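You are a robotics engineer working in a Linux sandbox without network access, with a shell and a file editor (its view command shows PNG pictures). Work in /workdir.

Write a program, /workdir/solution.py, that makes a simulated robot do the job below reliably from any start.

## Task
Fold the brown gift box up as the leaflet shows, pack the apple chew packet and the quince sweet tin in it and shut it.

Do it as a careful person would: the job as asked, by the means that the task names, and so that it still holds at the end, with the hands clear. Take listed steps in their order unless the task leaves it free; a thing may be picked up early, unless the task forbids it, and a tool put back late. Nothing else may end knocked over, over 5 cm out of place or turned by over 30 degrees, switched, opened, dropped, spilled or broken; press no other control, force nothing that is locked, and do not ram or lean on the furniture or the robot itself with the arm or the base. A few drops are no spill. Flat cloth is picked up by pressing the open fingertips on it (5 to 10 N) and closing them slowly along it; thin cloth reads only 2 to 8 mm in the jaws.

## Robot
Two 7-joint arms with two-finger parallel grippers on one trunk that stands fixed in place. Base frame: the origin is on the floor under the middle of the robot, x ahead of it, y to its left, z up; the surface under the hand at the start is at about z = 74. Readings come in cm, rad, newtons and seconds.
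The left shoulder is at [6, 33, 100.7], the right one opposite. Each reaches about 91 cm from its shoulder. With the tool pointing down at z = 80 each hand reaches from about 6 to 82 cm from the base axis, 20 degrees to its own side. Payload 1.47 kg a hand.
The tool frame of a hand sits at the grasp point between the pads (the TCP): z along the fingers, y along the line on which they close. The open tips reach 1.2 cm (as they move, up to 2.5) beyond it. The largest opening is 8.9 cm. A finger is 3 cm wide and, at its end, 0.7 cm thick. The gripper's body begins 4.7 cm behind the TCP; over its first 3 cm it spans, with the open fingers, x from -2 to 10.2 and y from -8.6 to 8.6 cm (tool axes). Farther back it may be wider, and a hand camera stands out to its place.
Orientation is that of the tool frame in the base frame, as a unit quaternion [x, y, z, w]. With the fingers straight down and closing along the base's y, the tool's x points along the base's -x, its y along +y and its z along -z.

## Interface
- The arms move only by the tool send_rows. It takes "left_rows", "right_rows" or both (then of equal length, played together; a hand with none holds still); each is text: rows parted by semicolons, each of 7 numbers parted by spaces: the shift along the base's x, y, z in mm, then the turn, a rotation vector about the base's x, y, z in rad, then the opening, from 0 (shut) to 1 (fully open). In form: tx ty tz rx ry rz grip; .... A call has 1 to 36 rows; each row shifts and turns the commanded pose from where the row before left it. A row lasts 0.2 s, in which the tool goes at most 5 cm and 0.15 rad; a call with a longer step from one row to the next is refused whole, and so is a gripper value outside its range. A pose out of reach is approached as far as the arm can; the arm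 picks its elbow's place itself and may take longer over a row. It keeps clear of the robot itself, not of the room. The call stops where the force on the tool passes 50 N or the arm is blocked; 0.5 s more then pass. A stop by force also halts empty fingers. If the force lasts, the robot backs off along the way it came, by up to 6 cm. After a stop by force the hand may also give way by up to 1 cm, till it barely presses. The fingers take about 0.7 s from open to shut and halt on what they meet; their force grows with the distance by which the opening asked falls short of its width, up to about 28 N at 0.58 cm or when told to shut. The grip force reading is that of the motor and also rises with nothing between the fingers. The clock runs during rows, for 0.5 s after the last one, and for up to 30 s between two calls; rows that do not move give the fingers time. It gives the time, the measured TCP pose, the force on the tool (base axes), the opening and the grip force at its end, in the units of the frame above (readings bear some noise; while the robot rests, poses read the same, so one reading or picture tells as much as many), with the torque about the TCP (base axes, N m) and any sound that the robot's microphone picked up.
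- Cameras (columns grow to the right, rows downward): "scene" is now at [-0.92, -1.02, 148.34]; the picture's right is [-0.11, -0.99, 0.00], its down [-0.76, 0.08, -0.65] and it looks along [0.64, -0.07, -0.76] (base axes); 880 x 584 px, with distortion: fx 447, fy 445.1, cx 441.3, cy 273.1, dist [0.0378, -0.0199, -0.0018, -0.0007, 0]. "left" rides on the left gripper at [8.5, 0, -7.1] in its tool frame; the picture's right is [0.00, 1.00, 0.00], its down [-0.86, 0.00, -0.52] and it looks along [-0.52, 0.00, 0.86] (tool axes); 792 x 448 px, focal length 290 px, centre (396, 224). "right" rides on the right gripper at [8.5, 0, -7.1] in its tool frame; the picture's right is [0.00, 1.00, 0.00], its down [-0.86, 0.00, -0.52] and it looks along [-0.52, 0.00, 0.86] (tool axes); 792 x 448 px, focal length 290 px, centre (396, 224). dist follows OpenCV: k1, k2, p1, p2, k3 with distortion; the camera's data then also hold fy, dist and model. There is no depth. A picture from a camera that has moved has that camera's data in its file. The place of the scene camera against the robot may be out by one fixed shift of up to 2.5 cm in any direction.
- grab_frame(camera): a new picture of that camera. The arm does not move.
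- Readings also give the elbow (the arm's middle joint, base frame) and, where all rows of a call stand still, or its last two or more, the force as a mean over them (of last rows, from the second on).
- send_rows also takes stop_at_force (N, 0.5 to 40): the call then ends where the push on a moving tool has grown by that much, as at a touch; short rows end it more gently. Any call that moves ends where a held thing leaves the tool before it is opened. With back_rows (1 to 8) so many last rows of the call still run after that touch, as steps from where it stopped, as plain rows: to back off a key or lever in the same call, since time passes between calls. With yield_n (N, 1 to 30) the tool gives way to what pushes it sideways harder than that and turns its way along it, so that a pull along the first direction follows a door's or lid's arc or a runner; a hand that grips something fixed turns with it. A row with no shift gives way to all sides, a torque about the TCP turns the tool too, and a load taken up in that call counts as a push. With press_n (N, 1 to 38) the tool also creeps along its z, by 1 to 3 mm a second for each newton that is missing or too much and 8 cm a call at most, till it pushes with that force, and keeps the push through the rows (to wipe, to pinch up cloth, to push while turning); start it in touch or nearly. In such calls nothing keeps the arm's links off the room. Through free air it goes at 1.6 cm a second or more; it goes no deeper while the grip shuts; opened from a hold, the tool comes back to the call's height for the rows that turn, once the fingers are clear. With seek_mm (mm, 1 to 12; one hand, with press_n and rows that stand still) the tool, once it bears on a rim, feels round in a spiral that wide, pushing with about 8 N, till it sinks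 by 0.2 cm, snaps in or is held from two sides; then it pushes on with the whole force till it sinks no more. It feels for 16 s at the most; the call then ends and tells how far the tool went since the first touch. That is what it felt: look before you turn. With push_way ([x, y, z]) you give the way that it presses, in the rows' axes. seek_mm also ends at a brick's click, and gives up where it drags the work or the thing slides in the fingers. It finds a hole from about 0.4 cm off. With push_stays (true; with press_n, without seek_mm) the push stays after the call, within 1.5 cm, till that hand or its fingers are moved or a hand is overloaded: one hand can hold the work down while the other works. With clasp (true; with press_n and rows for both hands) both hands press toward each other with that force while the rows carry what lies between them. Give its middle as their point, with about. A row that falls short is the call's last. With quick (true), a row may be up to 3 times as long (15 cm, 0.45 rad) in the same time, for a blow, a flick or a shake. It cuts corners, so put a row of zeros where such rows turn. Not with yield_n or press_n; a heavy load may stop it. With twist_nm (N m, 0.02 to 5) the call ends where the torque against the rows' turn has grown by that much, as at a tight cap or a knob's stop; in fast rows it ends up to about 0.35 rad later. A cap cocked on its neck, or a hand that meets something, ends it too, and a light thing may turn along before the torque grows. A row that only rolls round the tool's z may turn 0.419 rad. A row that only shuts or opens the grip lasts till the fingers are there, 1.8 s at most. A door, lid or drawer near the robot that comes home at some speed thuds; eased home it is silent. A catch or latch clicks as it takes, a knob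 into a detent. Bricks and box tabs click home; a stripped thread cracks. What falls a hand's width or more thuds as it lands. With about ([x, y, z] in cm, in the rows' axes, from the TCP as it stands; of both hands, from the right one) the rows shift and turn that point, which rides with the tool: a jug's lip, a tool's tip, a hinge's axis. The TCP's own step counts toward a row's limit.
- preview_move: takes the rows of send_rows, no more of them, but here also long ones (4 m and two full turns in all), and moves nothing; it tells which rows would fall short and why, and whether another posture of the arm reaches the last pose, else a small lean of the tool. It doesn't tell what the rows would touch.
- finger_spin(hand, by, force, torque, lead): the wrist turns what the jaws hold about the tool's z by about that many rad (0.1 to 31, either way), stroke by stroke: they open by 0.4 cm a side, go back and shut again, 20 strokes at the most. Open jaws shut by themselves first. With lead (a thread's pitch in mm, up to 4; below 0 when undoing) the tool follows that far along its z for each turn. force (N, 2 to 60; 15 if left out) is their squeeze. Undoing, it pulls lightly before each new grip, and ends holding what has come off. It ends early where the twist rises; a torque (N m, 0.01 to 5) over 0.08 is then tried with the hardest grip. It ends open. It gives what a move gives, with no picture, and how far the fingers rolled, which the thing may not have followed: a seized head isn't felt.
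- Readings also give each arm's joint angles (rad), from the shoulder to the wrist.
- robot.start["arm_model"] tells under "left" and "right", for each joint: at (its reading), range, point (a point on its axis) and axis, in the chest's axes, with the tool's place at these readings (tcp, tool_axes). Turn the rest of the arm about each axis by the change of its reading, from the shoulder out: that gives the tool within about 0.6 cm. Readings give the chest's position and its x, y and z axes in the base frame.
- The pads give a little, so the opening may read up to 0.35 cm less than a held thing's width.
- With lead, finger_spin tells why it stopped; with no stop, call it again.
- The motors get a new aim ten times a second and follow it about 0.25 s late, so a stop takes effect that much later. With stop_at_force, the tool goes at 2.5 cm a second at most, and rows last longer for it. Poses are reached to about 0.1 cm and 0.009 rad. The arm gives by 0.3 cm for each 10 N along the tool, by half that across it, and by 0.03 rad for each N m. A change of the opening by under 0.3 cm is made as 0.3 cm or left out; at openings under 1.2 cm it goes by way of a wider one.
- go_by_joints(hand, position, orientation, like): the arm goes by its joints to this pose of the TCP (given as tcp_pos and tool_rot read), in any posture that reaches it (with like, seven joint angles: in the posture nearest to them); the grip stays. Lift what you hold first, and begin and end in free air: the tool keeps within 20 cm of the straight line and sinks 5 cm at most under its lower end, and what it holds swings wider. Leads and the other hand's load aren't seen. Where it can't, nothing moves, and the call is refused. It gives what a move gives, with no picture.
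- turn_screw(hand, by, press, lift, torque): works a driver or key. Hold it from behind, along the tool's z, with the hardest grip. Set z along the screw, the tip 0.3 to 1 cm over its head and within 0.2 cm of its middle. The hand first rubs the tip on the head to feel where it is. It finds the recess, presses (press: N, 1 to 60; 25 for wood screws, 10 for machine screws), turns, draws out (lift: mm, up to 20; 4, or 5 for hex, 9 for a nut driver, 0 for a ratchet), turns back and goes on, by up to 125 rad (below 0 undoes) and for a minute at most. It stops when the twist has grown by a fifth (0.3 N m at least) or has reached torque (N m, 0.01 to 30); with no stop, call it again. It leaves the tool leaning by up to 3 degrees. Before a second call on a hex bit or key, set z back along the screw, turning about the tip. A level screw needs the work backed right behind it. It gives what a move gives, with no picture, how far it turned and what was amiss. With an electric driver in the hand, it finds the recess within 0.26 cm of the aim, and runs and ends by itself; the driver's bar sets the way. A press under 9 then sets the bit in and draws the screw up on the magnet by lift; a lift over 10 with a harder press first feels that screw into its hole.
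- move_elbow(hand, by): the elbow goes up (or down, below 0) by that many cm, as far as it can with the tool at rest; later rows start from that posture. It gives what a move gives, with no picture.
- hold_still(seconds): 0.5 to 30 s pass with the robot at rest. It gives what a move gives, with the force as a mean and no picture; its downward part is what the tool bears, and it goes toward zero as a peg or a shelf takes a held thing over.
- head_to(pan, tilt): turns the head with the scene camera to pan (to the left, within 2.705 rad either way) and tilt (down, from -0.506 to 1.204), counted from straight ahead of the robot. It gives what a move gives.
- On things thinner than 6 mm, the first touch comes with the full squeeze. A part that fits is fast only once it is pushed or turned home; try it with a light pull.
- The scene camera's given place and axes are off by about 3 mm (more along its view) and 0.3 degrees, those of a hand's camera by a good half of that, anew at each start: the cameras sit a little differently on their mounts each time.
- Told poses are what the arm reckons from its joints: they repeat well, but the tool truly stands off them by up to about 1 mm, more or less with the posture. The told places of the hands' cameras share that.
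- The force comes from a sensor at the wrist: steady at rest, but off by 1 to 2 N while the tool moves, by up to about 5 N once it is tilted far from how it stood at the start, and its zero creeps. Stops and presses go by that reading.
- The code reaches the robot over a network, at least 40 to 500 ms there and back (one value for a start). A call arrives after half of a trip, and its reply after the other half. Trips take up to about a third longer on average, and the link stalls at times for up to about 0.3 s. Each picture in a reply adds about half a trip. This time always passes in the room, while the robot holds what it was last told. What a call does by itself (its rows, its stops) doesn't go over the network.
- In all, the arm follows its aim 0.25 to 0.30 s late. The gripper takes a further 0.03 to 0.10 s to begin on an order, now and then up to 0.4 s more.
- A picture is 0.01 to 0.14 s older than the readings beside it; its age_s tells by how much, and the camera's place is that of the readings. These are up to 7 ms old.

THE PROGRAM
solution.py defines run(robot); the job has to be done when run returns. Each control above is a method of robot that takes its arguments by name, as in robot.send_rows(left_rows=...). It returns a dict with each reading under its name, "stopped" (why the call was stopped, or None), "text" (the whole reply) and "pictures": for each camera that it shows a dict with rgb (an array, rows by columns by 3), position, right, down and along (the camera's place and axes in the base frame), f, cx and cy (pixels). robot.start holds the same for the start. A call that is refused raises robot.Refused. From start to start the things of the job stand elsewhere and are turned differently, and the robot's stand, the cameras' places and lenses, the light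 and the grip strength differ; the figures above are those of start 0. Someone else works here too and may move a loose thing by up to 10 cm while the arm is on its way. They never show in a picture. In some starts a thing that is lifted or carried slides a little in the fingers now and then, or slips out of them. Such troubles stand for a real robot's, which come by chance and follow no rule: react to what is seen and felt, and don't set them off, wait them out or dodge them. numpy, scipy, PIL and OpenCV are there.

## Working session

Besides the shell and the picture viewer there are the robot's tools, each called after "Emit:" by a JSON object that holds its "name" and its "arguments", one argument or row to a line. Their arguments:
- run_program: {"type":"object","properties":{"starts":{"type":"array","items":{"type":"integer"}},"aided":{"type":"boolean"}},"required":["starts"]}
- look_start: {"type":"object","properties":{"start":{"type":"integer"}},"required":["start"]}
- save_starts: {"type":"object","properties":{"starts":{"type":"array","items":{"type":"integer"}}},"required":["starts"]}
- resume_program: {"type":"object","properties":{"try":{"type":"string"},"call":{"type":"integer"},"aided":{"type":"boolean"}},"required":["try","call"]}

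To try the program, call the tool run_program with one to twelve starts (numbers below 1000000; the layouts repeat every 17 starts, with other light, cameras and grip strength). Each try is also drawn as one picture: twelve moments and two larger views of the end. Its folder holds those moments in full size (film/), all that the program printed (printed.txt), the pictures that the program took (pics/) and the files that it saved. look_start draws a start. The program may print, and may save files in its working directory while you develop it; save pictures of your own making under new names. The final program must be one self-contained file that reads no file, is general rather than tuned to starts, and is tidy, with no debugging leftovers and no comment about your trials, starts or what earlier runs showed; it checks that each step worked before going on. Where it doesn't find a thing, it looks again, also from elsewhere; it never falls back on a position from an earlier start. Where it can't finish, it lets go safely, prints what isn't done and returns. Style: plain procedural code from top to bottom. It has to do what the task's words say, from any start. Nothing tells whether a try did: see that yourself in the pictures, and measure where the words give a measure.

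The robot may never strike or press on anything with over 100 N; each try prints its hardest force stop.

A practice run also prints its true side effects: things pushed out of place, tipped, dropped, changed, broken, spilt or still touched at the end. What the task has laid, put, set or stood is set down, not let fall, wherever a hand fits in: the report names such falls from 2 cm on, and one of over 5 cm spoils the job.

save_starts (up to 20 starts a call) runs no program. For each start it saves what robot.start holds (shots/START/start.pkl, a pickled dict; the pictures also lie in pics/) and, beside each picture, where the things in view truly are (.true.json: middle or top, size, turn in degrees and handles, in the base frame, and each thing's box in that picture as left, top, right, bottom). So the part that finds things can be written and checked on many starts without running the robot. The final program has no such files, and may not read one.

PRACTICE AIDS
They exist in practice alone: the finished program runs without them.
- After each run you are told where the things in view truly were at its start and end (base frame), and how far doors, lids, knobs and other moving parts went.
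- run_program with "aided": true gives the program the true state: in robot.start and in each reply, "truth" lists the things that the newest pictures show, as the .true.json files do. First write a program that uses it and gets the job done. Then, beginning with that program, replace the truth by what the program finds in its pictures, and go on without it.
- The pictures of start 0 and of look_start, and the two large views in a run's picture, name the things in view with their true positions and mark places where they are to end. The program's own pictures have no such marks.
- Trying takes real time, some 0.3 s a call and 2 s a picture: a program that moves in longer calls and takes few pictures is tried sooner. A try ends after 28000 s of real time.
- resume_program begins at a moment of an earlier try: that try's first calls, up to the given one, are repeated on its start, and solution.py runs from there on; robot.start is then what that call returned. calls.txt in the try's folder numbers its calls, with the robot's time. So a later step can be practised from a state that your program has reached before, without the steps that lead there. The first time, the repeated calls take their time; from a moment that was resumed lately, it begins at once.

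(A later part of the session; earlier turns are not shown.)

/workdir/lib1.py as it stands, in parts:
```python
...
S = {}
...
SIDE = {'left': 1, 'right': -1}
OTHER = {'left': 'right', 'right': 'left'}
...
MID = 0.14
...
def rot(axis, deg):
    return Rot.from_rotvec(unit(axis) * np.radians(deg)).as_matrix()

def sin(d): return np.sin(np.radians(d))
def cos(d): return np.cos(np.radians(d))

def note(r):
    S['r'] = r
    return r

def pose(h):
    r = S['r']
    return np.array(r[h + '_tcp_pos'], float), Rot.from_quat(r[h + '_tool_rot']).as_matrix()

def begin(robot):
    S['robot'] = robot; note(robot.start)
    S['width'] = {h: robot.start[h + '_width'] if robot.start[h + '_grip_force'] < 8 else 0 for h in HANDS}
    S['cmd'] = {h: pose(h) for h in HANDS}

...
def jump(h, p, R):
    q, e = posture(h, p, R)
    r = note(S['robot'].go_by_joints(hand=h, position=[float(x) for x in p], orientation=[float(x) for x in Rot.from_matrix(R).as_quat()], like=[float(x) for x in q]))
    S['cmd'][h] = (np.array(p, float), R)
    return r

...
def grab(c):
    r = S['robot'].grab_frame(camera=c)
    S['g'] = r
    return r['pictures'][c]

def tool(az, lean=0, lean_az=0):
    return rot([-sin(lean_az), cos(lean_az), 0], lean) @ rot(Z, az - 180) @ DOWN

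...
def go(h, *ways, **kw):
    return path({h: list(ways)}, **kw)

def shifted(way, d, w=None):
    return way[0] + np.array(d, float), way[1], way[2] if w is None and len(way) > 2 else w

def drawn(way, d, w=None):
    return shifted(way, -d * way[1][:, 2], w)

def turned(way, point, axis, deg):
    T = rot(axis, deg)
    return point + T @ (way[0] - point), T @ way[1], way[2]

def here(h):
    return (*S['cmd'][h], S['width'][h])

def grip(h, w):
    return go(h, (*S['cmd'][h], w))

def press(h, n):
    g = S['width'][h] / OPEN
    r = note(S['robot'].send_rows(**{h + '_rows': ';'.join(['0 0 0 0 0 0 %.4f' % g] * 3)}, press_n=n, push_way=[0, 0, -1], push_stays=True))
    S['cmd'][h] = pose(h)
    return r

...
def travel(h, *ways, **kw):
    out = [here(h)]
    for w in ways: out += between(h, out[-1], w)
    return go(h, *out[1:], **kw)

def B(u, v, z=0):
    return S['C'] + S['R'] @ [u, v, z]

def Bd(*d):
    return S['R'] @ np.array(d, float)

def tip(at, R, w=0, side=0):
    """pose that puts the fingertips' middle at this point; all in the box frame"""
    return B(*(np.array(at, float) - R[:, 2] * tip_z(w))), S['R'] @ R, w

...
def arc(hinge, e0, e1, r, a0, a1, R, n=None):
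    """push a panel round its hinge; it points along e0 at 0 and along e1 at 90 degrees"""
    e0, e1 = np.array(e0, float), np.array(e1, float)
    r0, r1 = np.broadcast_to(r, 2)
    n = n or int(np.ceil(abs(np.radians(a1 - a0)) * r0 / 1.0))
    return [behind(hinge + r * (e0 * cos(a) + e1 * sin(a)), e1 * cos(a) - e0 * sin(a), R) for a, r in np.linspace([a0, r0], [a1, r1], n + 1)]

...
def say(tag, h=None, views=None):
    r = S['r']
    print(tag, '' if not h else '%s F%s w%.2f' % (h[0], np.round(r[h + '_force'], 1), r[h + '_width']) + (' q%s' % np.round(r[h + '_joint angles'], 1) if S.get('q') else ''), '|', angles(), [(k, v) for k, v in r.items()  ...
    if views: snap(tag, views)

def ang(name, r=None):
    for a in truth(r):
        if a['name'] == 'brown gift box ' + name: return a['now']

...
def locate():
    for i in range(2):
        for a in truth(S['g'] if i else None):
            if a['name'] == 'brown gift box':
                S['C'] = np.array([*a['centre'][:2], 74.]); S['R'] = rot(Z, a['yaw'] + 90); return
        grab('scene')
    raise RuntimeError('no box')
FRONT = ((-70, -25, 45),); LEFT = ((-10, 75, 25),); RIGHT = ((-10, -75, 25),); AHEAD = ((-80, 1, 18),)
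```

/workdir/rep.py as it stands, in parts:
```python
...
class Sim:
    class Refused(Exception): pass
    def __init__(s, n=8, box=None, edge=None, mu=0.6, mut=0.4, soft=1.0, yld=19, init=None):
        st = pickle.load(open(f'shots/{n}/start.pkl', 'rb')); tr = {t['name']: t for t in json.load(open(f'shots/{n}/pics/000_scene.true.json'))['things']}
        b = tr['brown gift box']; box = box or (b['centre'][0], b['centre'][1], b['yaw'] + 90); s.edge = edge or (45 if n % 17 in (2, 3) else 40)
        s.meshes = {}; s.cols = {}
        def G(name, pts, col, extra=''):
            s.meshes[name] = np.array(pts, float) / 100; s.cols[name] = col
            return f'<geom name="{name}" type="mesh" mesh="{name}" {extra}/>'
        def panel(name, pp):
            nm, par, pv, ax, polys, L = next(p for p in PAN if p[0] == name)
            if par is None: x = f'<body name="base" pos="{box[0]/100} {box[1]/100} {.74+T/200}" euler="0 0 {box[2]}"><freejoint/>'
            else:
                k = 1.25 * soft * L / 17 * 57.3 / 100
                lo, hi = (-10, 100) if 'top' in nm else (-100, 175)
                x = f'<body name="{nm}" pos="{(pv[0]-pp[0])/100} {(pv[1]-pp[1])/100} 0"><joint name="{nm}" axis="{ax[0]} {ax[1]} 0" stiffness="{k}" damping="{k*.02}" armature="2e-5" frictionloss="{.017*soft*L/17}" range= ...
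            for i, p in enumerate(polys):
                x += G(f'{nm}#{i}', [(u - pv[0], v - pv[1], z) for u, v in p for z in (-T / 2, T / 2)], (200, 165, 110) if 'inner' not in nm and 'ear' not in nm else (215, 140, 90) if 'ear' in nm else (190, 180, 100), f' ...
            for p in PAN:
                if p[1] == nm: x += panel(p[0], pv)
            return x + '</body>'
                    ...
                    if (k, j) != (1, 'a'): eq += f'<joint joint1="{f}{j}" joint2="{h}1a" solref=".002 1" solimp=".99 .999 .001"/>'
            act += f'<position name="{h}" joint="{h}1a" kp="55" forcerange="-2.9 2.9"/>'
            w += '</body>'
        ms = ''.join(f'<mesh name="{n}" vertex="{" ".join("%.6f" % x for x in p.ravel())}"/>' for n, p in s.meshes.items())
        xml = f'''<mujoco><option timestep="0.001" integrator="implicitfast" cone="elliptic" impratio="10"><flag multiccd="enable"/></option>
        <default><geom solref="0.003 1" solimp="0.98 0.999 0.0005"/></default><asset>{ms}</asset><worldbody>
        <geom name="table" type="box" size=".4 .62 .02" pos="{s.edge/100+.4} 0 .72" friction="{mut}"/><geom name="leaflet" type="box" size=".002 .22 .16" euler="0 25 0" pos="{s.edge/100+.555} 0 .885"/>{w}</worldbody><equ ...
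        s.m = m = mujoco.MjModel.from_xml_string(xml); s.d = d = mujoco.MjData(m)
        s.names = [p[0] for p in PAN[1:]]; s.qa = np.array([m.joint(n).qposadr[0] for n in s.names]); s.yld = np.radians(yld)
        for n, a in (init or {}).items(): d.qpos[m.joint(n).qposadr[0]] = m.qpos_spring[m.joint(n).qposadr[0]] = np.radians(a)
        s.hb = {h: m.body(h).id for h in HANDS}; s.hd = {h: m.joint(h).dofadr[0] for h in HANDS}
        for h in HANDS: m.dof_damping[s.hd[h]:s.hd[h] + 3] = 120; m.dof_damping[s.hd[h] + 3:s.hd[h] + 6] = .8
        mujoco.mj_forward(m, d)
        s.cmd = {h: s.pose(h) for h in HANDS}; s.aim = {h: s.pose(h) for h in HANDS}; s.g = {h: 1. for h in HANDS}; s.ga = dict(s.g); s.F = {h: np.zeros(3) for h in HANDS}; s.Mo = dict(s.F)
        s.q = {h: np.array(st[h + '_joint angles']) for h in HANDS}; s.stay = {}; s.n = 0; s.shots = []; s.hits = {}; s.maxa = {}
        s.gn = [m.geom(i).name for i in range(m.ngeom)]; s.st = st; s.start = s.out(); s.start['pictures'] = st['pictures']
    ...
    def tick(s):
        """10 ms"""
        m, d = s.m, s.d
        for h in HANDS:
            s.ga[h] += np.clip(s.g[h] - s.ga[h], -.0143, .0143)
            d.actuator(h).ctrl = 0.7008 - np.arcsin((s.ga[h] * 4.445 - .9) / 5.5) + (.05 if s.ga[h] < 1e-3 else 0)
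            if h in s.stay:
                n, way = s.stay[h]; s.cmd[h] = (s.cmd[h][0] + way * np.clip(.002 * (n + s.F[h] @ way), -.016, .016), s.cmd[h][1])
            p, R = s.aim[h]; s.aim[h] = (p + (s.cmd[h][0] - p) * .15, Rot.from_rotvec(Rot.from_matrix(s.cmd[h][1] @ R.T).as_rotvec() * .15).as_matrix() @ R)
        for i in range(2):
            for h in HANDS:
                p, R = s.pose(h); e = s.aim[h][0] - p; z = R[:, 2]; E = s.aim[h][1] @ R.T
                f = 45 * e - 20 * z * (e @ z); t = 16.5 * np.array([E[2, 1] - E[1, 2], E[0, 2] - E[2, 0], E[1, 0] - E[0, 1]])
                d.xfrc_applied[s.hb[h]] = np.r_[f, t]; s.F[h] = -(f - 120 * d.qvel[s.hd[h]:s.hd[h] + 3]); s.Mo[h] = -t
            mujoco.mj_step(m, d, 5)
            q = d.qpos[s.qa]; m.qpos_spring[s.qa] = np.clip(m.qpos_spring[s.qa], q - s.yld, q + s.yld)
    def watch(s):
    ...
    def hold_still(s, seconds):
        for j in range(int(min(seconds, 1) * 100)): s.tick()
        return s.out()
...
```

```bash
cd /workdir
python - <<'EOF'
s=open('rep.py').read()
s=s.replace("yld=19, init=None","frac=.592, init=None")
s=s.replace("k = 1.25 * soft * L / 17 * 57.3 / 100","soft_ = soft * (.28 if 'top' in nm or 'inner' in nm else 1); k = 1.25 * soft_ * L / 17 * 57.3 / 100")
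s=s.replace('frictionloss="{.017*soft*L/17}"','frictionloss="{.012*soft_*L/17}"')
s=s.replace("; s.yld = np.radians(yld)","; s.frac = frac; s.ji = np.array([m.joint(n).id for n in s.names]); s.k0 = m.jnt_stiffness[s.ji].copy(); s.peak = np.zeros(len(s.names)); s.rest = s.peak * 0")
s=s.replace("for n, a in (init or {}).items(): d.qpos[m.joint(n).qposadr[0]] = m.qpos_spring[m.joint(n).qposadr[0]] = np.radians(a)","for n, (a, pk) in (init or {}).items(): d.qpos[m.joint(n).qposadr[0]] = np.radians(a); i = s.names.index(n); s.peak[i] = pk; s.rest[i] = pk * frac")
s=s.replace("q = d.qpos[s.qa]; m.qpos_spring[s.qa] = np.clip(m.qpos_spring[s.qa], q - s.yld, q + s.yld)","""q = np.degrees(d.qpos[s.qa]); s.peak = np.maximum(s.peak, q)
            aim = s.frac * q * np.interp(q, [10, 27, 40, 56, 80], [0, .62, .85, .95, 1])
            s.rest = np.maximum(s.rest, np.maximum(.8 * aim, s.rest + (aim - s.rest) * .005 / 3)); m.qpos_spring[s.qa] = np.radians(s.rest)
            m.jnt_stiffness[s.ji] = s.k0 * np.interp(s.peak, [0, 20, 40, 83, 118, 180], [1, 1, .8, .33, .19, .16])""")
s=s.replace("int(min(seconds, 1) * 100)","int(min(seconds, 6) * 100)")
open('rep.py','w').write(s)
EOF
cat > f1.py <<'EOF'
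def side_tool(h, lean):
    s = SIDE[h]
    return tool(-90 * s, lean, 90 * s)

def wait(t):
    return note(S['robot'].hold_still(seconds=t))

def park(h, z=100):
    s = SIDE[h]
    return np.array([48, 28 * s, z]), tool(-90 * s, 30, 90 * s), 0

def wall_grip(h, angle, w):
    """pose for the front wall, standing at this angle, between the pads"""
    s = SIDE[h]
    T = rot(Y, angle - 90)
    return tip(np.array([-5.41, 3.6 * s, MID]) + T @ [0, 0, 2.6], T @ side_tool(h, 25), w)

def take_wall(h, angle):
    w = wall_grip(h, angle, 0)
    travel(h, drawn(w, 9, 3.2))
    go(h, drawn(w, 4, 3.2), shifted(w, [0, 0, .15], 3.2), step=2)
    go(h, shifted(w, [0, 0, .1], 0), shifted(w, [0, 0, .1], 0), shifted(w, [0, 0, .1], 0))

def bend_wall(h, a, b):
    go(h, *[shifted(wall_grip(h, t, 0), [0, 0, .05]) for t in np.linspace(a, b, 2 + int(abs(a - b) / 6))[1:]])

def leave(h, w=3.5, d=8):
    grip(h, w)
    go(h, drawn(here(h), d), step=2.5)

def drag(edge):
    R = tool(0, 12, 0); w = 7.5
    a = tip([.5, 0, .28 + .31], R, w)
    travel('right', shifted(a, [0, 0, 8]), shifted(a, [0, 0, .4]))
    press('right', 9); say('pressed', 'right')
    for i in range(2):
        p, Rh = pose('right'); local = S['R'].T @ (p - S['C']); Rl = S['R'].T @ Rh
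        go('right', (np.array([edge + 7.6, 0, 74]) + local, Rl, w), step=1, turn=.04, press_n=9, push_way=[0, 0, -1]); S['cmd']['right'] = pose('right')
        locate(); say('dragged', 'right')
        if abs(S['C'][0] - edge - 7.6) < .4: break
    press('right', 15); locate(); say('dragged', 'right')

def front_wall():
    h = 'left'; w = 4.0
    R = rot(Y, -45) @ side_tool(h, 25)
    hinge = np.array([-5.41, 3.6, MID]); n = rot(Y, 45) @ Z
    way = [tip(hinge + r * np.array([-cos(a), 0, sin(a)]) + n * (w / 2 - MID), R, w) for a, r in np.linspace([-26, 5.0], [45, 4.2], 9)]
    travel(h, shifted(way[0], [-5, 3, 9]), shifted(way[0], [-4, 0, 0]))
    go(h, way[0], step=1.5); say('under', h)
    go(h, *way[1:]); say('forked', h)
    go(h, *[tip(hinge + r * np.array([-cos(45), 0, sin(45)]) + n * max(0, k / 2 - MID), R, k) for r, k in ((3.8, 3), (3.3, 2), (2.8, 1.2), (2.6, 1.2), (2.6, 1.2), (2.6, 0), (2.6, 0))]); say('pinched', h)
    go('right', shifted(here('right'), [0, 0, 3]), shifted(here('right'), [2, -8, 12]))
    bend_wall(h, 45, 90); wait(3); bend_wall(h, 90, 55); say('front', h)

def back_wall(x):
    travel('right', (np.array([55, -30, 92]), side_tool('right', 70), 0))
    S['C'] = np.array([x, 0, 74]); S['R'] = np.eye(3)
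    held = shifted(wall_grip('left', 55, 0), [0, 0, .2])
    go('left', held, step=1.5)
    go('left', turned(held, B(-5.41, 0, MID), Y, -30), turn=.05); say('tilted', 'left', RIGHT)
    R = side_tool('right', 70)
    w0 = tip([17.3, -10.2, 2.6], R)
    travel('right', shifted(w0, [0, -7, 1]), w0); say('under', 'right')
    go('left', turned(held, B(-5.41, 0, MID), Y, -17), turn=.04)
    leave('left'); say('rests', 'right')
    R2 = tool(180, 25, 180)
    b = tip([.3, 2, .28 + .63], R2, 5)
    travel('left', shifted(here('left'), [0, 0, 5]), shifted(b, [-3, 0, 12]), shifted(b, [0, 0, 3.5]))
    go('left', shifted(b, [0, 0, .2]), step=.7)
    press('left', 18); say('pressed', 'left')
    locate()
    A = lambda a, b: arc([5.41, -10.2, MID], X, Z, 12.3, a, b, R)
    go('right', *A(25, 102)); say('back', 'right', LEFT); wait(2)
    go('right', *A(102, 45)); say('free', 'right')
    go('left', shifted(here('left'), [-1, 0, 4]), shifted(here('left'), [-4, 0, 12]))
    locate(); a = ang('front wall')
    take_wall('left', a); bend_wall('left', a, 48); say('held', 'left')
    go('right', *A(45, 115)); say('115', 'right', LEFT)
    go('right', *A(115, 143)); wait(7); say('over', 'right', LEFT)
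    go('right', *A(143, 68), shifted(A(68, 67)[0], [0, -8, 0])); say('free', 'right')
    bend_wall('left', 48, 118); wait(5); say('over', 'left', RIGHT)
    bend_wall('left', 118, 90); say('back', 'left')

def ears(h):
    s = SIDE[h]; R = side_tool(h, 60)
    for k in (-1, 1):
        u = -5.41 if k < 0 else 5.41 + 2.5 * cos(ang('back wall'))
        way = arc([u, 8.495 * s, 2.2], Y * s, -X * k, (4.3, 3.8), -20, 145, R, 14)
        travel(h, shifted(way[0], Bd(0, 7 * s, 2)))
        go(h, way[0], *way[:5], step=2); say('ear 27', h)
        go(h, *way[5:], step=2); wait(5); say('ear', h, FRONT if k == 1 else None)
        go(h, *way[-2:-7:-1], shifted(way[-6], Bd(0, 3 * s, 0)), shifted(way[-6], Bd(0, 12 * s, 2)), step=2); say('free', h)

def straddle(s, theta, psi, ro, ri):
    e = np.array([cos(theta), sin(theta)]); n = np.array([e[1], -e[0]])
    outer = [8.84, MID] + ro * e + MID * n
    top = [8.84, MID] + 6.1 * e
    fold = np.clip((psi + 90 - theta) * .6, 0, 90)
    top = top + .685 * np.array([cos(theta + fold), sin(theta + fold)])
    inner = top + ri * np.array([-sin(psi), cos(psi)]) + MID * np.array([cos(psi), sin(psi)])
    d = outer - inner; m = (outer + inner) / 2
    return tip([-.8, m[0] * s, m[1]], tool(180, np.degrees(np.arctan2(-d[1], d[0])), 90 * s), np.linalg.norm(d))

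def chain(h):
    s = SIDE[h]; o = OTHER[h]; R = side_tool(h, 55)
    held = here(o)
    travel(h, tip([-1, 27 * s, 5], R))
    go(o, turned(held, B(0, -12 * s, 0), Bd(1, 0, 0), 11.5 * s), turn=.04); say('rolled', o)
    w0 = tip([-1, 13.8 * s, 1.7], R)
    go(h, shifted(w0, Bd(0, 11 * s, 0)), w0, step=2); say('under', h, AHEAD)
    go(o, held, turn=.04); say('rests', h, AHEAD)
    way = arc([-1, 8.84 * s, MID], Y * s, Z, 4.2, 45, 90, R)
    go(h, *way); wait(4); say('up', h, AHEAD)
    go(h, *way[::-1], shifted(way[0], Bd(0, 6 * s, 0)), shifted(way[0], Bd(0, 12 * s, 4)), step=1.5); say('free', h)
    way = [straddle(s, *k) for k in ((55, 10, 5, 3.2), (62, 22, 4.9, 3.4), (70, 35, 4.8, 3.6), (78, 48, 4.6, 3.8), (85, 61, 4.4, 4), (90, 75, 4.1, 4.2), (90, 90, 3.7, 4.3), (90, 105, 3.3, 4.3), (90, 120, 2.8, 4.3), (90, 135, 2.4, 4.3), (90, 150, 2, 4.3), (90, 165, 1.85, 4.3), (90, 180, 1.8, 4.3))]
    travel(h, shifted(way[0], Bd(0, 10 * s, 2)))
    go(h, shifted(way[0], Bd(0, 5 * s, 0)), way[0], step=1); say('straddle', h, AHEAD)
    go(h, *way[1:4], turn=.06); say('48', h, AHEAD)
    go(h, *way[4:7], turn=.06); say('level', h, AHEAD)
    go(h, *way[7:10], turn=.06); say('135', h)
    go(h, *way[10:-1], turn=.06); say('165', h)
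    go(h, shifted(way[-1], [0, 0, 0], 0)); say('shut', h); wait(3); say('pinched', h, FRONT)

def start(robot):
    begin(robot); S['q'] = 0
    jump('left', [45, 30, 100], tool(-60))
    jump('right', [45, -30, 100], tool(0))
    grab('scene'); locate()

def run(robot):
    start(robot)
    drag(40)
    front_wall()
    back_wall(54)
    ears('right')
    leave('left'); travel('left', park('left', 92)); say('let go'); locate()
    travel('right', park('right', 92)); a = ang('front wall'); take_wall('right', a); bend_wall('right', a, 90)
    ears('left')
    chain('left')
    leave('right'); travel('right', park('right', 92))
    chain('right')
    leave('left', 2.5); leave('right', 2.5); say('end', None, FRONT)
EOF
cat lib1.py f1.py > solution.py && python rep.py 8 | grep -v 'HITS [a-z]*>j7$' | cut -c1-170
```

```text
pressed r F[-1.2  0.   9. ] w7.52 | box [55.8, -1.7, 74.14] 0.0 t0 
dragged r F[ 3.7 -0.7  9. ] w7.54 | box [48.57, -0.16, 74.14] -0.5 t0 
dragged r F[ 3.7 -0.7  9. ] w7.55 | box [47.7, -0.01, 74.14] -0.3 t0 
dragged r F[ 2.4 -0.6 15. ] w7.56 | box [47.7, -0.01, 74.14] -0.3 t0 
under l F[-0.7  0.1  1.2] w4.01 | box [47.7, -0.01, 74.14] -0.3 t0 
forked l F[-4.2 -0.2 -1.4] w4.05 | box [47.71, -0.0, 74.15] -0.3 t0 FW=44 
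pinched l F[2.3 0.4 5.6] w0.26 | box [47.93, 0.01, 74.14] -0.9 t0 FW=44 
front l F[0.2 0.2 2.9] w0.27 | box [47.82, 0.11, 74.15] -0.3 t0 FW=55 
tilted l F[-0.  -0.  -0.5] w0.27 | box [54.0, 0.12, 74.99] 0.1 t8 FW=34 
under r F[ 1.3 -2.9  0.1] w-0.17 | box [54.24, 1.03, 74.67] 4.4 t4 FW=29 BW=-3 
rests r F[ 0.  0. -0.] w-0.17 | box [54.23, 0.95, 74.15] 4.6 t0 FW=47 
pressed l F[ 4. -0. 18.] w5.02 | box [54.23, 0.95, 74.14] 4.6 t0 FW=49 
back r F[-0. -0. -0.] w-0.17 | box [54.23, 0.95, 74.14] 4.6 t0 FW=49 
free r F[ 0.  0. -0.] w-0.17 | box [54.22, 0.95, 74.14] 4.6 t0 FW=49 
held l F[ 1.2 -0.4  8.2] w0.27 | box [53.95, 0.98, 74.15] 4.8 t0 FW=48 
115 r F[-0. -0. -0.] w-0.17 | box [53.91, 0.99, 74.15] 4.8 t0 FW=48 
over r F[0. 0. 0.] w-0.17 | box [53.85, 0.96, 74.15] 4.7 t0 FW=48 
free r F[ 0. -0.  0.] w-0.17 | box [53.82, 0.96, 74.15] 4.7 t0 FW=48 
over l F[-0.7 -0.1  1.9] w0.27 | box [54.55, 0.99, 74.15] 4.6 t0 FW=118 
back l F[-0.1  0.   0.2] w0.27 | box [54.24, 0.96, 74.17] 4.6 t0 FW=90 
ear 27 r F[-5.4 -1.5 -0.1] w-0.19 | box [54.57, 1.33, 74.17] 7.8 t0 FW=90 Rfe=10 
ear r F[ 1.2 -1.   0.4] w-0.18 | box [54.21, 1.02, 74.17] 4.5 t0 FW=90 Rfe=143 
free r F[ 0. -0.  0.] w-0.17 | box [54.24, 1.0, 74.17] 4.6 t0 FW=90 Rfe=87 
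ear 27 r F[-0.  0. -0.] w-0.17 | box [54.24, 1.0, 74.17] 4.6 t0 FW=90 Rfe=86 
ear r F[0. 0. 0.] w-0.17 | box [54.24, 1.0, 74.18] 4.6 t0 FW=90 Rfe=85 
free r F[ 0. -0.  0.] w-0.17 | box [54.24, 0.99, 74.18] 4.6 t0 FW=90 Rfe=85 
let go  | box [54.47, 1.01, 74.14] 4.4 t0 FW=71 Rfe=84 
ear 27 l F[-5.5  0.6 -0.1] w-0.19 | box [54.79, 0.6, 74.15] 0.3 t0 FW=90 Lfe=10 Rfe=83 
ear l F[0.7 0.9 1.3] w-0.18 | box [54.35, 0.93, 74.15] 4.4 t0 FW=90 Lfe=140 Rfe=83 
free l F[-0.  0.  0.] w-0.17 | box [54.37, 0.95, 74.15] 4.4 t0 FW=90 Lfe=85 Rfe=83 
ear 27 l F[-0. -0. -0.] w-0.17 | box [54.37, 0.95, 74.15] 4.4 t0 FW=90 Lfe=85 Rfe=83 
ear l F[-0.1 -0.1  0.9] w-0.17 | box [54.37, 0.95, 74.15] 4.4 t0 FW=90 Lfe=83 Rfe=82 
free l F[-0.  0.  0.] w-0.17 | box [54.37, 0.96, 74.15] 4.4 t0 FW=90 Lfe=83 Rfe=82 
rolled r F[-0.3  0.2  0.6] w0.27 | box [54.4, 0.55, 76.47] 4.4 t11 FW=90 Lfe=83 Rfe=82 Rbe=3 Rout=5 Rtop=4 
  [rep] call 73 HITS left:body>left inner wall left1:link>left inner wall left-1:link>left inner wall
under l F[ 1.  16.1  1.4] w-0.18 | box [54.43, -0.12, 76.29] 4.1 t8 FW=90 Lfe=82 Lout=-15 Ltop=39 Lin=2 Rfe=82 Rtop=3 Rin=3 
  [rep] call 74 HITS left:body>left inner wall left1:link>left inner wall left-1:link>left inner wall
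rests l F[ 0.2 11.4  2.7] w-0.17 | box [54.4, 0.21, 74.38] 4.1 t2 FW=90 Lfe=85 Lout=27 Ltop=10 Rfe=82 
  [rep] call 75 HITS left:body>left inner wall
up l F[-0.4  3.4  3.4] w-0.17 | box [54.4, 0.53, 74.2] 4.3 t0 FW=90 Lfe=89 Lout=84 Ltop=-12 Lin=-47 Rfe=82 
  [rep] call 77 HITS left:body>left inner wall
free l F[-0.  0.  0.] w-0.17 | box [54.4, 0.64, 74.17] 4.4 t0 FW=90 Lfe=86 Lout=44 Ltop=15 Lin=5 Rfe=82 
  [rep] call 79 HITS left1:knuckle>table left link2>table left link3>table
straddle l F[-1.9 25.1 41.7] w4.74 | box [54.4, 0.63, 74.17] 4.4 t0 FW=90 Lfe=87 Lout=53 Ltop=22 Lin=10 Rfe=82 
  [rep] call 80 HITS left1:knuckle>table left link2>table left link3>table
stopped force
48 l F[ 0.1 -1.2  2.5] w5.04 | box [54.4, 0.63, 74.17] 4.4 t0 FW=90 Lfe=87 Lout=54 Ltop=22 Lin=9 Rfe=82 
  [rep] call 81 HITS left1:knuckle>table
level l F[-0.   1.5  1. ] w5.82 | box [54.4, 0.59, 74.16] 4.3 t0 FW=90 Lfe=89 Lout=82 Ltop=74 Lin=22 Rfe=82 
135 l F[ 0.  -0.5  0.9] w4.06 | box [54.4, 0.64, 74.16] 4.4 t0 FW=90 Lfe=89 Lout=88 Ltop=92 Lin=46 Rfe=82 
165 l F[-0.1 -4.9  4.5] w2.14 | box [54.4, 0.78, 74.15] 4.6 t0 FW=90 Lfe=89 Lout=89 Ltop=96 Lin=70 Rfe=82 
shut l F[ 0.1 -6.8  6.5] w0.92 | box [54.4, 0.82, 74.15] 4.6 t0 FW=90 Lfe=89 Lout=89 Ltop=82 Lin=99 Rfe=82 
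pinched l F[-0.2 -4.8  4.7] w0.92 | box [54.39, 0.85, 74.15] 4.6 t0 FW=90 Lfe=89 Lout=89 Ltop=82 Lin=99 Rfe=82 
rolled l F[-0.1 -0.2  0.3] w0.86 | box [54.34, 1.25, 76.37] 4.3 t11 FW=81 Lfe=89 Lbe=5 Lout=90 Ltop=59 Lin=121 Rfe=82 
  [rep] call 91 HITS right:body>right inner wall right-1:link>right inner wall
under r F[  1.6 -20.1  -1.2] w-0.17 | box [54.3, 1.74, 76.52] 4.3 t12 FW=82 Lfe=90 Lbe=4 Lout=91 Ltop=59 Lin=121 Rfe=82 Rout=-27 Rtop=50 
  [rep] call 92 HITS right:body>right inner wall left>j7
rests r F[  1.4 -17.    5.8] w-0.17 | box [54.32, 1.5, 74.14] 4.3 t0 FW=82 Lfe=90 Lout=91 Ltop=57 Lin=123 Rfe=82 Rout=27 Rtop=13 Rin=-5 
  [rep] call 93 HITS right:body>right inner wall
up r F[ 0.1 -2.1 -0.6] w-0.17 | box [54.35, 1.02, 74.19] 4.3 t0 FW=82 Lfe=89 Lout=90 Ltop=58 Lin=122 Rfe=89 Rout=89 Rtop=23 Rin=6 
free r F[ 0. -0.  0.] w-0.17 | box [54.36, 0.99, 74.16] 4.3 t0 FW=82 Lfe=89 Lout=90 Ltop=58 Lin=122 Rfe=86 Rout=50 Rtop=22 Rin=5 
  [rep] call 97 HITS right-1:knuckle>table right link2>table right link3>table
straddle r F[  1.8 -24.3  40.5] w4.73 | box [54.35, 0.99, 74.15] 4.3 t0 FW=82 Lfe=89 Lout=90 Ltop=58 Lin=122 Rfe=86 Rout=55 Rtop=26 Rin=8 
  [rep] call 98 HITS right-1:knuckle>table
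48 r F[-0.1 -0.7  0.8] w5.57 | box [54.35, 1.02, 74.14] 4.3 t0 FW=81 Lfe=89 Lout=90 Ltop=59 Lin=121 Rfe=86 Rout=76 Rtop=48 Rin=21 
level r F[ 0.1 -2.   0.6] w5.83 | box [54.35, 1.04, 74.15] 4.3 t0 FW=81 Lfe=89 Lout=90 Ltop=59 Lin=121 Rfe=89 Rout=88 Rtop=76 Rin=21 
135 r F[ 0.1 -1.4  1.3] w4.08 | box [54.36, 1.04, 74.15] 4.4 t0 FW=82 Lfe=89 Lout=90 Ltop=59 Lin=121 Rfe=89 Rout=88 Rtop=80 Rin=61 
165 r F[ 0.1 -1.1  0.1] w2.10 | box [54.36, 1.02, 74.15] 4.4 t0 FW=82 Lfe=89 Lout=90 Ltop=58 Lin=122 Rfe=89 Rout=89 Rtop=75 Rin=92 
shut r F[ 0.1 -1.7  1.9] w0.89 | box [54.36, 1.04, 74.14] 4.4 t0 FW=82 Lfe=89 Lout=90 Ltop=57 Lin=123 Rfe=90 Rout=90 Rtop=72 Rin=109 
pinched r F[ 0.1 -1.4  2.3] w0.86 | box [54.36, 1.04, 74.14] 4.4 t0 FW=82 Lfe=89 Lout=90 Ltop=57 Lin=123 Rfe=89 Rout=90 Rtop=60 Rin=120 
end  | box [54.4, -0.7, 78.68] 4.6 t18 FW=81 Lfe=84 Lout=55 Ltop=47 Lin=68 Rfe=89 Rout=88 Rtop=58 Rin=100 
sim 232 s in 114 s
```

```bash
cd /workdir && ls && cat lib1.py
```

```text
dry.py
e1.py
e2.py
e3.py
e4.py
e5.py
f1.py
lib0.py
lib1.py
pics
rep.py
runs
shots
solution.py
start0
tmp
tools.py
import re, numpy as np, cv2
from scipy.spatial.transform import Rotation as Rot
np.set_printoptions(precision=2, suppress=True, linewidth=170)
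S = {}
HANDS = ('left', 'right')
SIDE = {'left': 1, 'right': -1}
OTHER = {'left': 'right', 'right': 'left'}
DOWN = np.array([[-1., 0, 0], [0, 1, 0], [0, 0, -1]])
CAM_P = np.array([8.5, 0, -7.1])
CAM_R = np.array([[0, 1, 0], [-0.8555, 0, -0.5178], [-0.5178, 0, 0.8555]]).T
X, Y, Z = np.eye(3)
OPEN = 8.88
MID = 0.14

def unit(v):
    v = np.asarray(v, float); return v / np.linalg.norm(v)

def rot(axis, deg):
    return Rot.from_rotvec(unit(axis) * np.radians(deg)).as_matrix()

def sin(d): return np.sin(np.radians(d))
def cos(d): return np.cos(np.radians(d))

def note(r):
    S['r'] = r
    return r

def pose(h):
    r = S['r']
    return np.array(r[h + '_tcp_pos'], float), Rot.from_quat(r[h + '_tool_rot']).as_matrix()

def begin(robot):
    S['robot'] = robot; note(robot.start)
    S['width'] = {h: robot.start[h + '_width'] if robot.start[h + '_grip_force'] < 8 else 0 for h in HANDS}
    S['cmd'] = {h: pose(h) for h in HANDS}

JP = np.array([[0, 0, 0], [0, 0, 0], [0, 0, 29.3], [5.25, 0, 29.3], [-2.5, 0, 63.55], [-2.5, 0, 63.55], [-10.1, 0, 73.25], [-10.1, 0, 88.23]])
LIM = np.array([[-3.054, 3.054], [-2.02, 2.06], [-3.054, 3.054], [-0.05, 3.159], [-3.054, 3.054], [-1.658, 3.107], [-3.054, 3.054]])
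def fk(h, q):
    s = -SIDE[h]
    R = np.eye(3); p = np.array([6, -33. * s, 100.7]); P = []; A = []
    for j in range(7):
        c, n = np.cos(q[j]), np.sin(q[j])
        P.append(p)
        if j % 2: A.append(R[:, 1]); R = R @ np.array([[c, 0, n], [0, 1, 0], [-n, 0, c]])
        else: A.append(s * R[:, 2]); R = R @ np.array([[c, -s * n, 0], [s * n, c, 0], [0, 0, 1]])
        p = p + R @ (JP[j + 1] - JP[j])
    return p, R * [-1, -1, 1], np.array(P), np.array(A)

def ik(h, p, R, q0, rest=None, n=80):
    q = np.array(q0, float); rest = np.array(q0 if rest is None else rest, float)
    for i in range(n):
        p1, R1, P, A = fk(h, q)
        e = np.r_[(p - p1) / 30, Rot.from_matrix(R @ R1.T).as_rotvec()]
        J = np.c_[np.cross(A, p1 - P) / 30, A].T
        Ji = J.T @ np.linalg.inv(J @ J.T + 1e-3 * np.eye(6))
        d = Ji @ e + (0.3 if i < n - 15 else 0) * (np.eye(7) - Ji @ J) @ ((rest - q) * [1, 1, 1, 0, .3, 0, 0])
        q = q + d / max(1, np.abs(d).max() / 0.3)
        q[6] = (q[6] + np.pi) % (2 * np.pi) - np.pi
        q[:6] = np.clip(q[:6], LIM[:6, 0], LIM[:6, 1])
    return q, np.linalg.norm(e)

def posture(h, p, R):
    s = -SIDE[h]
    a = s * np.arctan2(p[1] + 33 * s, p[0] - 6)
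    return ik(h, np.array(p, float), R, [a, 0.3, 0, 1.7, 0, 1.2, 0])

def jump(h, p, R):
    q, e = posture(h, p, R)
    r = note(S['robot'].go_by_joints(hand=h, position=[float(x) for x in p], orientation=[float(x) for x in Rot.from_matrix(R).as_quat()], like=[float(x) for x in q]))
    S['cmd'][h] = (np.array(p, float), R)
    return r

def cam_pose(eye, at, up):
    z = unit(np.array(at, float) - eye); y = -np.array(up, float); y = unit(y - z * (y @ z)); x = np.cross(y, z)
    R = Rot.from_matrix(np.stack([x, y, z], 1) @ CAM_R.T).as_matrix()
    return np.array(eye) - R @ CAM_P, R

def grab(c):
    r = S['robot'].grab_frame(camera=c)
    S['g'] = r
    return r['pictures'][c]

def tool(az, lean=0, lean_az=0):
    return rot([-sin(lean_az), cos(lean_az), 0], lean) @ rot(Z, az - 180) @ DOWN

def tip_z(w):
    return 5.5 * np.sqrt(1 - ((w / 2 - 0.9) / 5.5) ** 2) - 3.01

def path(ways, step=4.0, turn=0.13, **kw):
    """ways: hand -> list of (p, R, width); lists of equal length"""
    hs = list(ways); aims = []
    cur = {h: S['cmd'][h] for h in hs}
    for k in range(len(ways[hs[0]])):
        n = 1; D = {}
        for h in hs:
            p, R, w = ways[h][k]
            d = np.array(p, float) - cur[h][0]; t = Rot.from_matrix(R @ cur[h][1].T).as_rotvec()
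            n = max(n, int(np.ceil(np.linalg.norm(d) / step - 1e-6)), int(np.ceil(np.linalg.norm(t) / turn - 1e-6)))
            if w is not None: S['width'][h] = w
            D[h] = (d, t)
        for i in range(1, n + 1):
            aims.append({h: (cur[h][0] + d * i / n, Rot.from_rotvec(t * i / n).as_matrix() @ cur[h][1], S['width'][h]) for h, (d, t) in D.items()})
        cur = aims[-1]
    batch, rest = aims[:36], aims[36:]
    rows = {}
    for h in hs:
        last = S['cmd'][h]; rows[h + '_rows'] = []
        for a in batch:
            p, R, w = a[h]
            rows[h + '_rows'].append('%.3f %.3f %.3f %.5f %.5f %.5f %.4f' % (*((p - last[0]) * 10), *Rot.from_matrix(R @ last[1].T).as_rotvec(), min(1, max(0, w / OPEN)))); last = a[h]
    r = note(S['robot'].send_rows(**{k: ';'.join(v) for k, v in rows.items()}, **kw))
    bad = [k for k in r if 'reach' in k]
    for k in bad: print(k, r[k])
    for h in hs: S['cmd'][h] = pose(h) if bad or r['stopped'] else batch[-1][h][:2]
    if r['stopped']:
        if 'stop_at_force' not in kw: print('stopped', r['stopped'][:70])
        if 'left the tool' not in r['stopped']: return r
        rest = aims[int(re.search(r'row (\d+)', r['stopped']).group(1)) - 1:]
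    return path({h: [a[h] for a in rest] for h in hs}, step + .01, turn + .001, **kw) if rest else r

def go(h, *ways, **kw):
    return path({h: list(ways)}, **kw)

def shifted(way, d, w=None):
    return way[0] + np.array(d, float), way[1], way[2] if w is None and len(way) > 2 else w

def drawn(way, d, w=None):
    return shifted(way, -d * way[1][:, 2], w)

def turned(way, point, axis, deg):
    T = rot(axis, deg)
    return point + T @ (way[0] - point), T @ way[1], way[2]

def here(h):
    return (*S['cmd'][h], S['width'][h])

def grip(h, w):
    return go(h, (*S['cmd'][h], w))

def press(h, n):
    g = S['width'][h] / OPEN
    r = note(S['robot'].send_rows(**{h + '_rows': ';'.join(['0 0 0 0 0 0 %.4f' % g] * 3)}, press_n=n, push_way=[0, 0, -1], push_stays=True))
    S['cmd'][h] = pose(h)
    return r

def swing_twist(h, R):
    up = -R[:, 2]; axis = np.cross(Z, up); n = np.linalg.norm(axis)
    swing = axis / max(n, 1e-9) * np.arctan2(n, up[2])
    x = Rot.from_rotvec(-swing).apply(R[:, 0].copy())
    az = np.degrees(np.arctan2(x[1], x[0])); middle = -40 * SIDE[h]
    return swing, (az - middle + 180) % 360 - 180 + middle

def between(h, a, b):
    """poses from a to b that keep the last joint inside its range"""
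    (s0, a0), (s1, a1) = swing_twist(h, a[1]), swing_twist(h, b[1])
    n = int(max(1, np.ceil(np.hypot(a1 - a0, np.degrees(np.linalg.norm(s1 - s0))) / 21)))
    return [(a[0] + (b[0] - a[0]) * t, Rot.from_rotvec(s0 + (s1 - s0) * t).as_matrix() @ tool(a0 + (a1 - a0) * t), b[2]) for t in np.arange(1, n + 1) / n]

def travel(h, *ways, **kw):
    out = [here(h)]
    for w in ways: out += between(h, out[-1], w)
    return go(h, *out[1:], **kw)

def B(u, v, z=0):
    return S['C'] + S['R'] @ [u, v, z]

def Bd(*d):
    return S['R'] @ np.array(d, float)

def tip(at, R, w=0, side=0):
    """pose that puts the fingertips' middle at this point; all in the box frame"""
    return B(*(np.array(at, float) - R[:, 2] * tip_z(w))), S['R'] @ R, w

FINGER = np.array([[x * a, y * b, z] for x, y, z in ((1.5, .47, 0), (.8, 1.25, -.7)) for a in (1, -1) for b in (1, -1)])
def behind(at, normal, R):
    """shut fingertips just behind a panel's middle plane; normal is the way of the push"""
    normal = np.array(normal, float)
    return tip(np.array(at, float) - normal * ((FINGER @ R.T @ normal).max() + MID), R)

def arc(hinge, e0, e1, r, a0, a1, R, n=None):
    """push a panel round its hinge; it points along e0 at 0 and along e1 at 90 degrees"""
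    e0, e1 = np.array(e0, float), np.array(e1, float)
    r0, r1 = np.broadcast_to(r, 2)
    n = n or int(np.ceil(abs(np.radians(a1 - a0)) * r0 / 1.0))
    return [behind(hinge + r * (e0 * cos(a) + e1 * sin(a)), e1 * cos(a) - e0 * sin(a), R) for a, r in np.linspace([a0, r0], [a1, r1], n + 1)]

# ---- dev only
def truth(r=None):
    t = (r or S['r']).get('truth', [])
    return t.get('things', t) if isinstance(t, dict) else t
ABBR = {'front wall': 'FW', 'back wall': 'BW', 'lid': 'lid', 'tuck flap': 'flap', 'front ear': 'fe', 'back ear': 'be', 'outer wall': 'out', 'wall top': 'top', 'inner wall': 'in', 'lid wing': 'wing'}
def angles(r=None):
    out = []
    for a in truth(r):
        if a['name'] == 'brown gift box': out.append('box %s %.1f t%s' % (a['centre'], a['yaw'] + 90, a['tilt']))
        if 'now' in a and abs(a['now']) > 1.9:
            n = a['name'][15:]; p = ''
            for k in HANDS:
                if n.startswith(k): n = n[len(k) + 1:]; p = k[0].upper()
            out.append('%s=%.0f' % (p + ABBR.get(n, n), a['now']))
    return ' '.join(out)

def say(tag, h=None, views=None):
    r = S['r']
    print(tag, '' if not h else '%s F%s w%.2f' % (h[0], np.round(r[h + '_force'], 1), r[h + '_width']) + (' q%s' % np.round(r[h + '_joint angles'], 1) if S.get('q') else ''), '|', angles(), [(k, v) for k, v in r.items() if 'sound' in k or 'hear' in k] or '')
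    if views: snap(tag, views)

def ang(name, r=None):
    for a in truth(r):
        if a['name'] == 'brown gift box ' + name: return a['now']

def snap(*a, **k):
    if type(S['robot']).__name__ == 'Sim': S['robot'].snap(*a, **k)

def locate():
    for i in range(2):
        for a in truth(S['g'] if i else None):
            if a['name'] == 'brown gift box':
                S['C'] = np.array([*a['centre'][:2], 74.]); S['R'] = rot(Z, a['yaw'] + 90); return
        grab('scene')
    raise RuntimeError('no box')
FRONT = ((-70, -25, 45),); LEFT = ((-10, 75, 25),); RIGHT = ((-10, -75, 25),); AHEAD = ((-80, 1, 18),)
```

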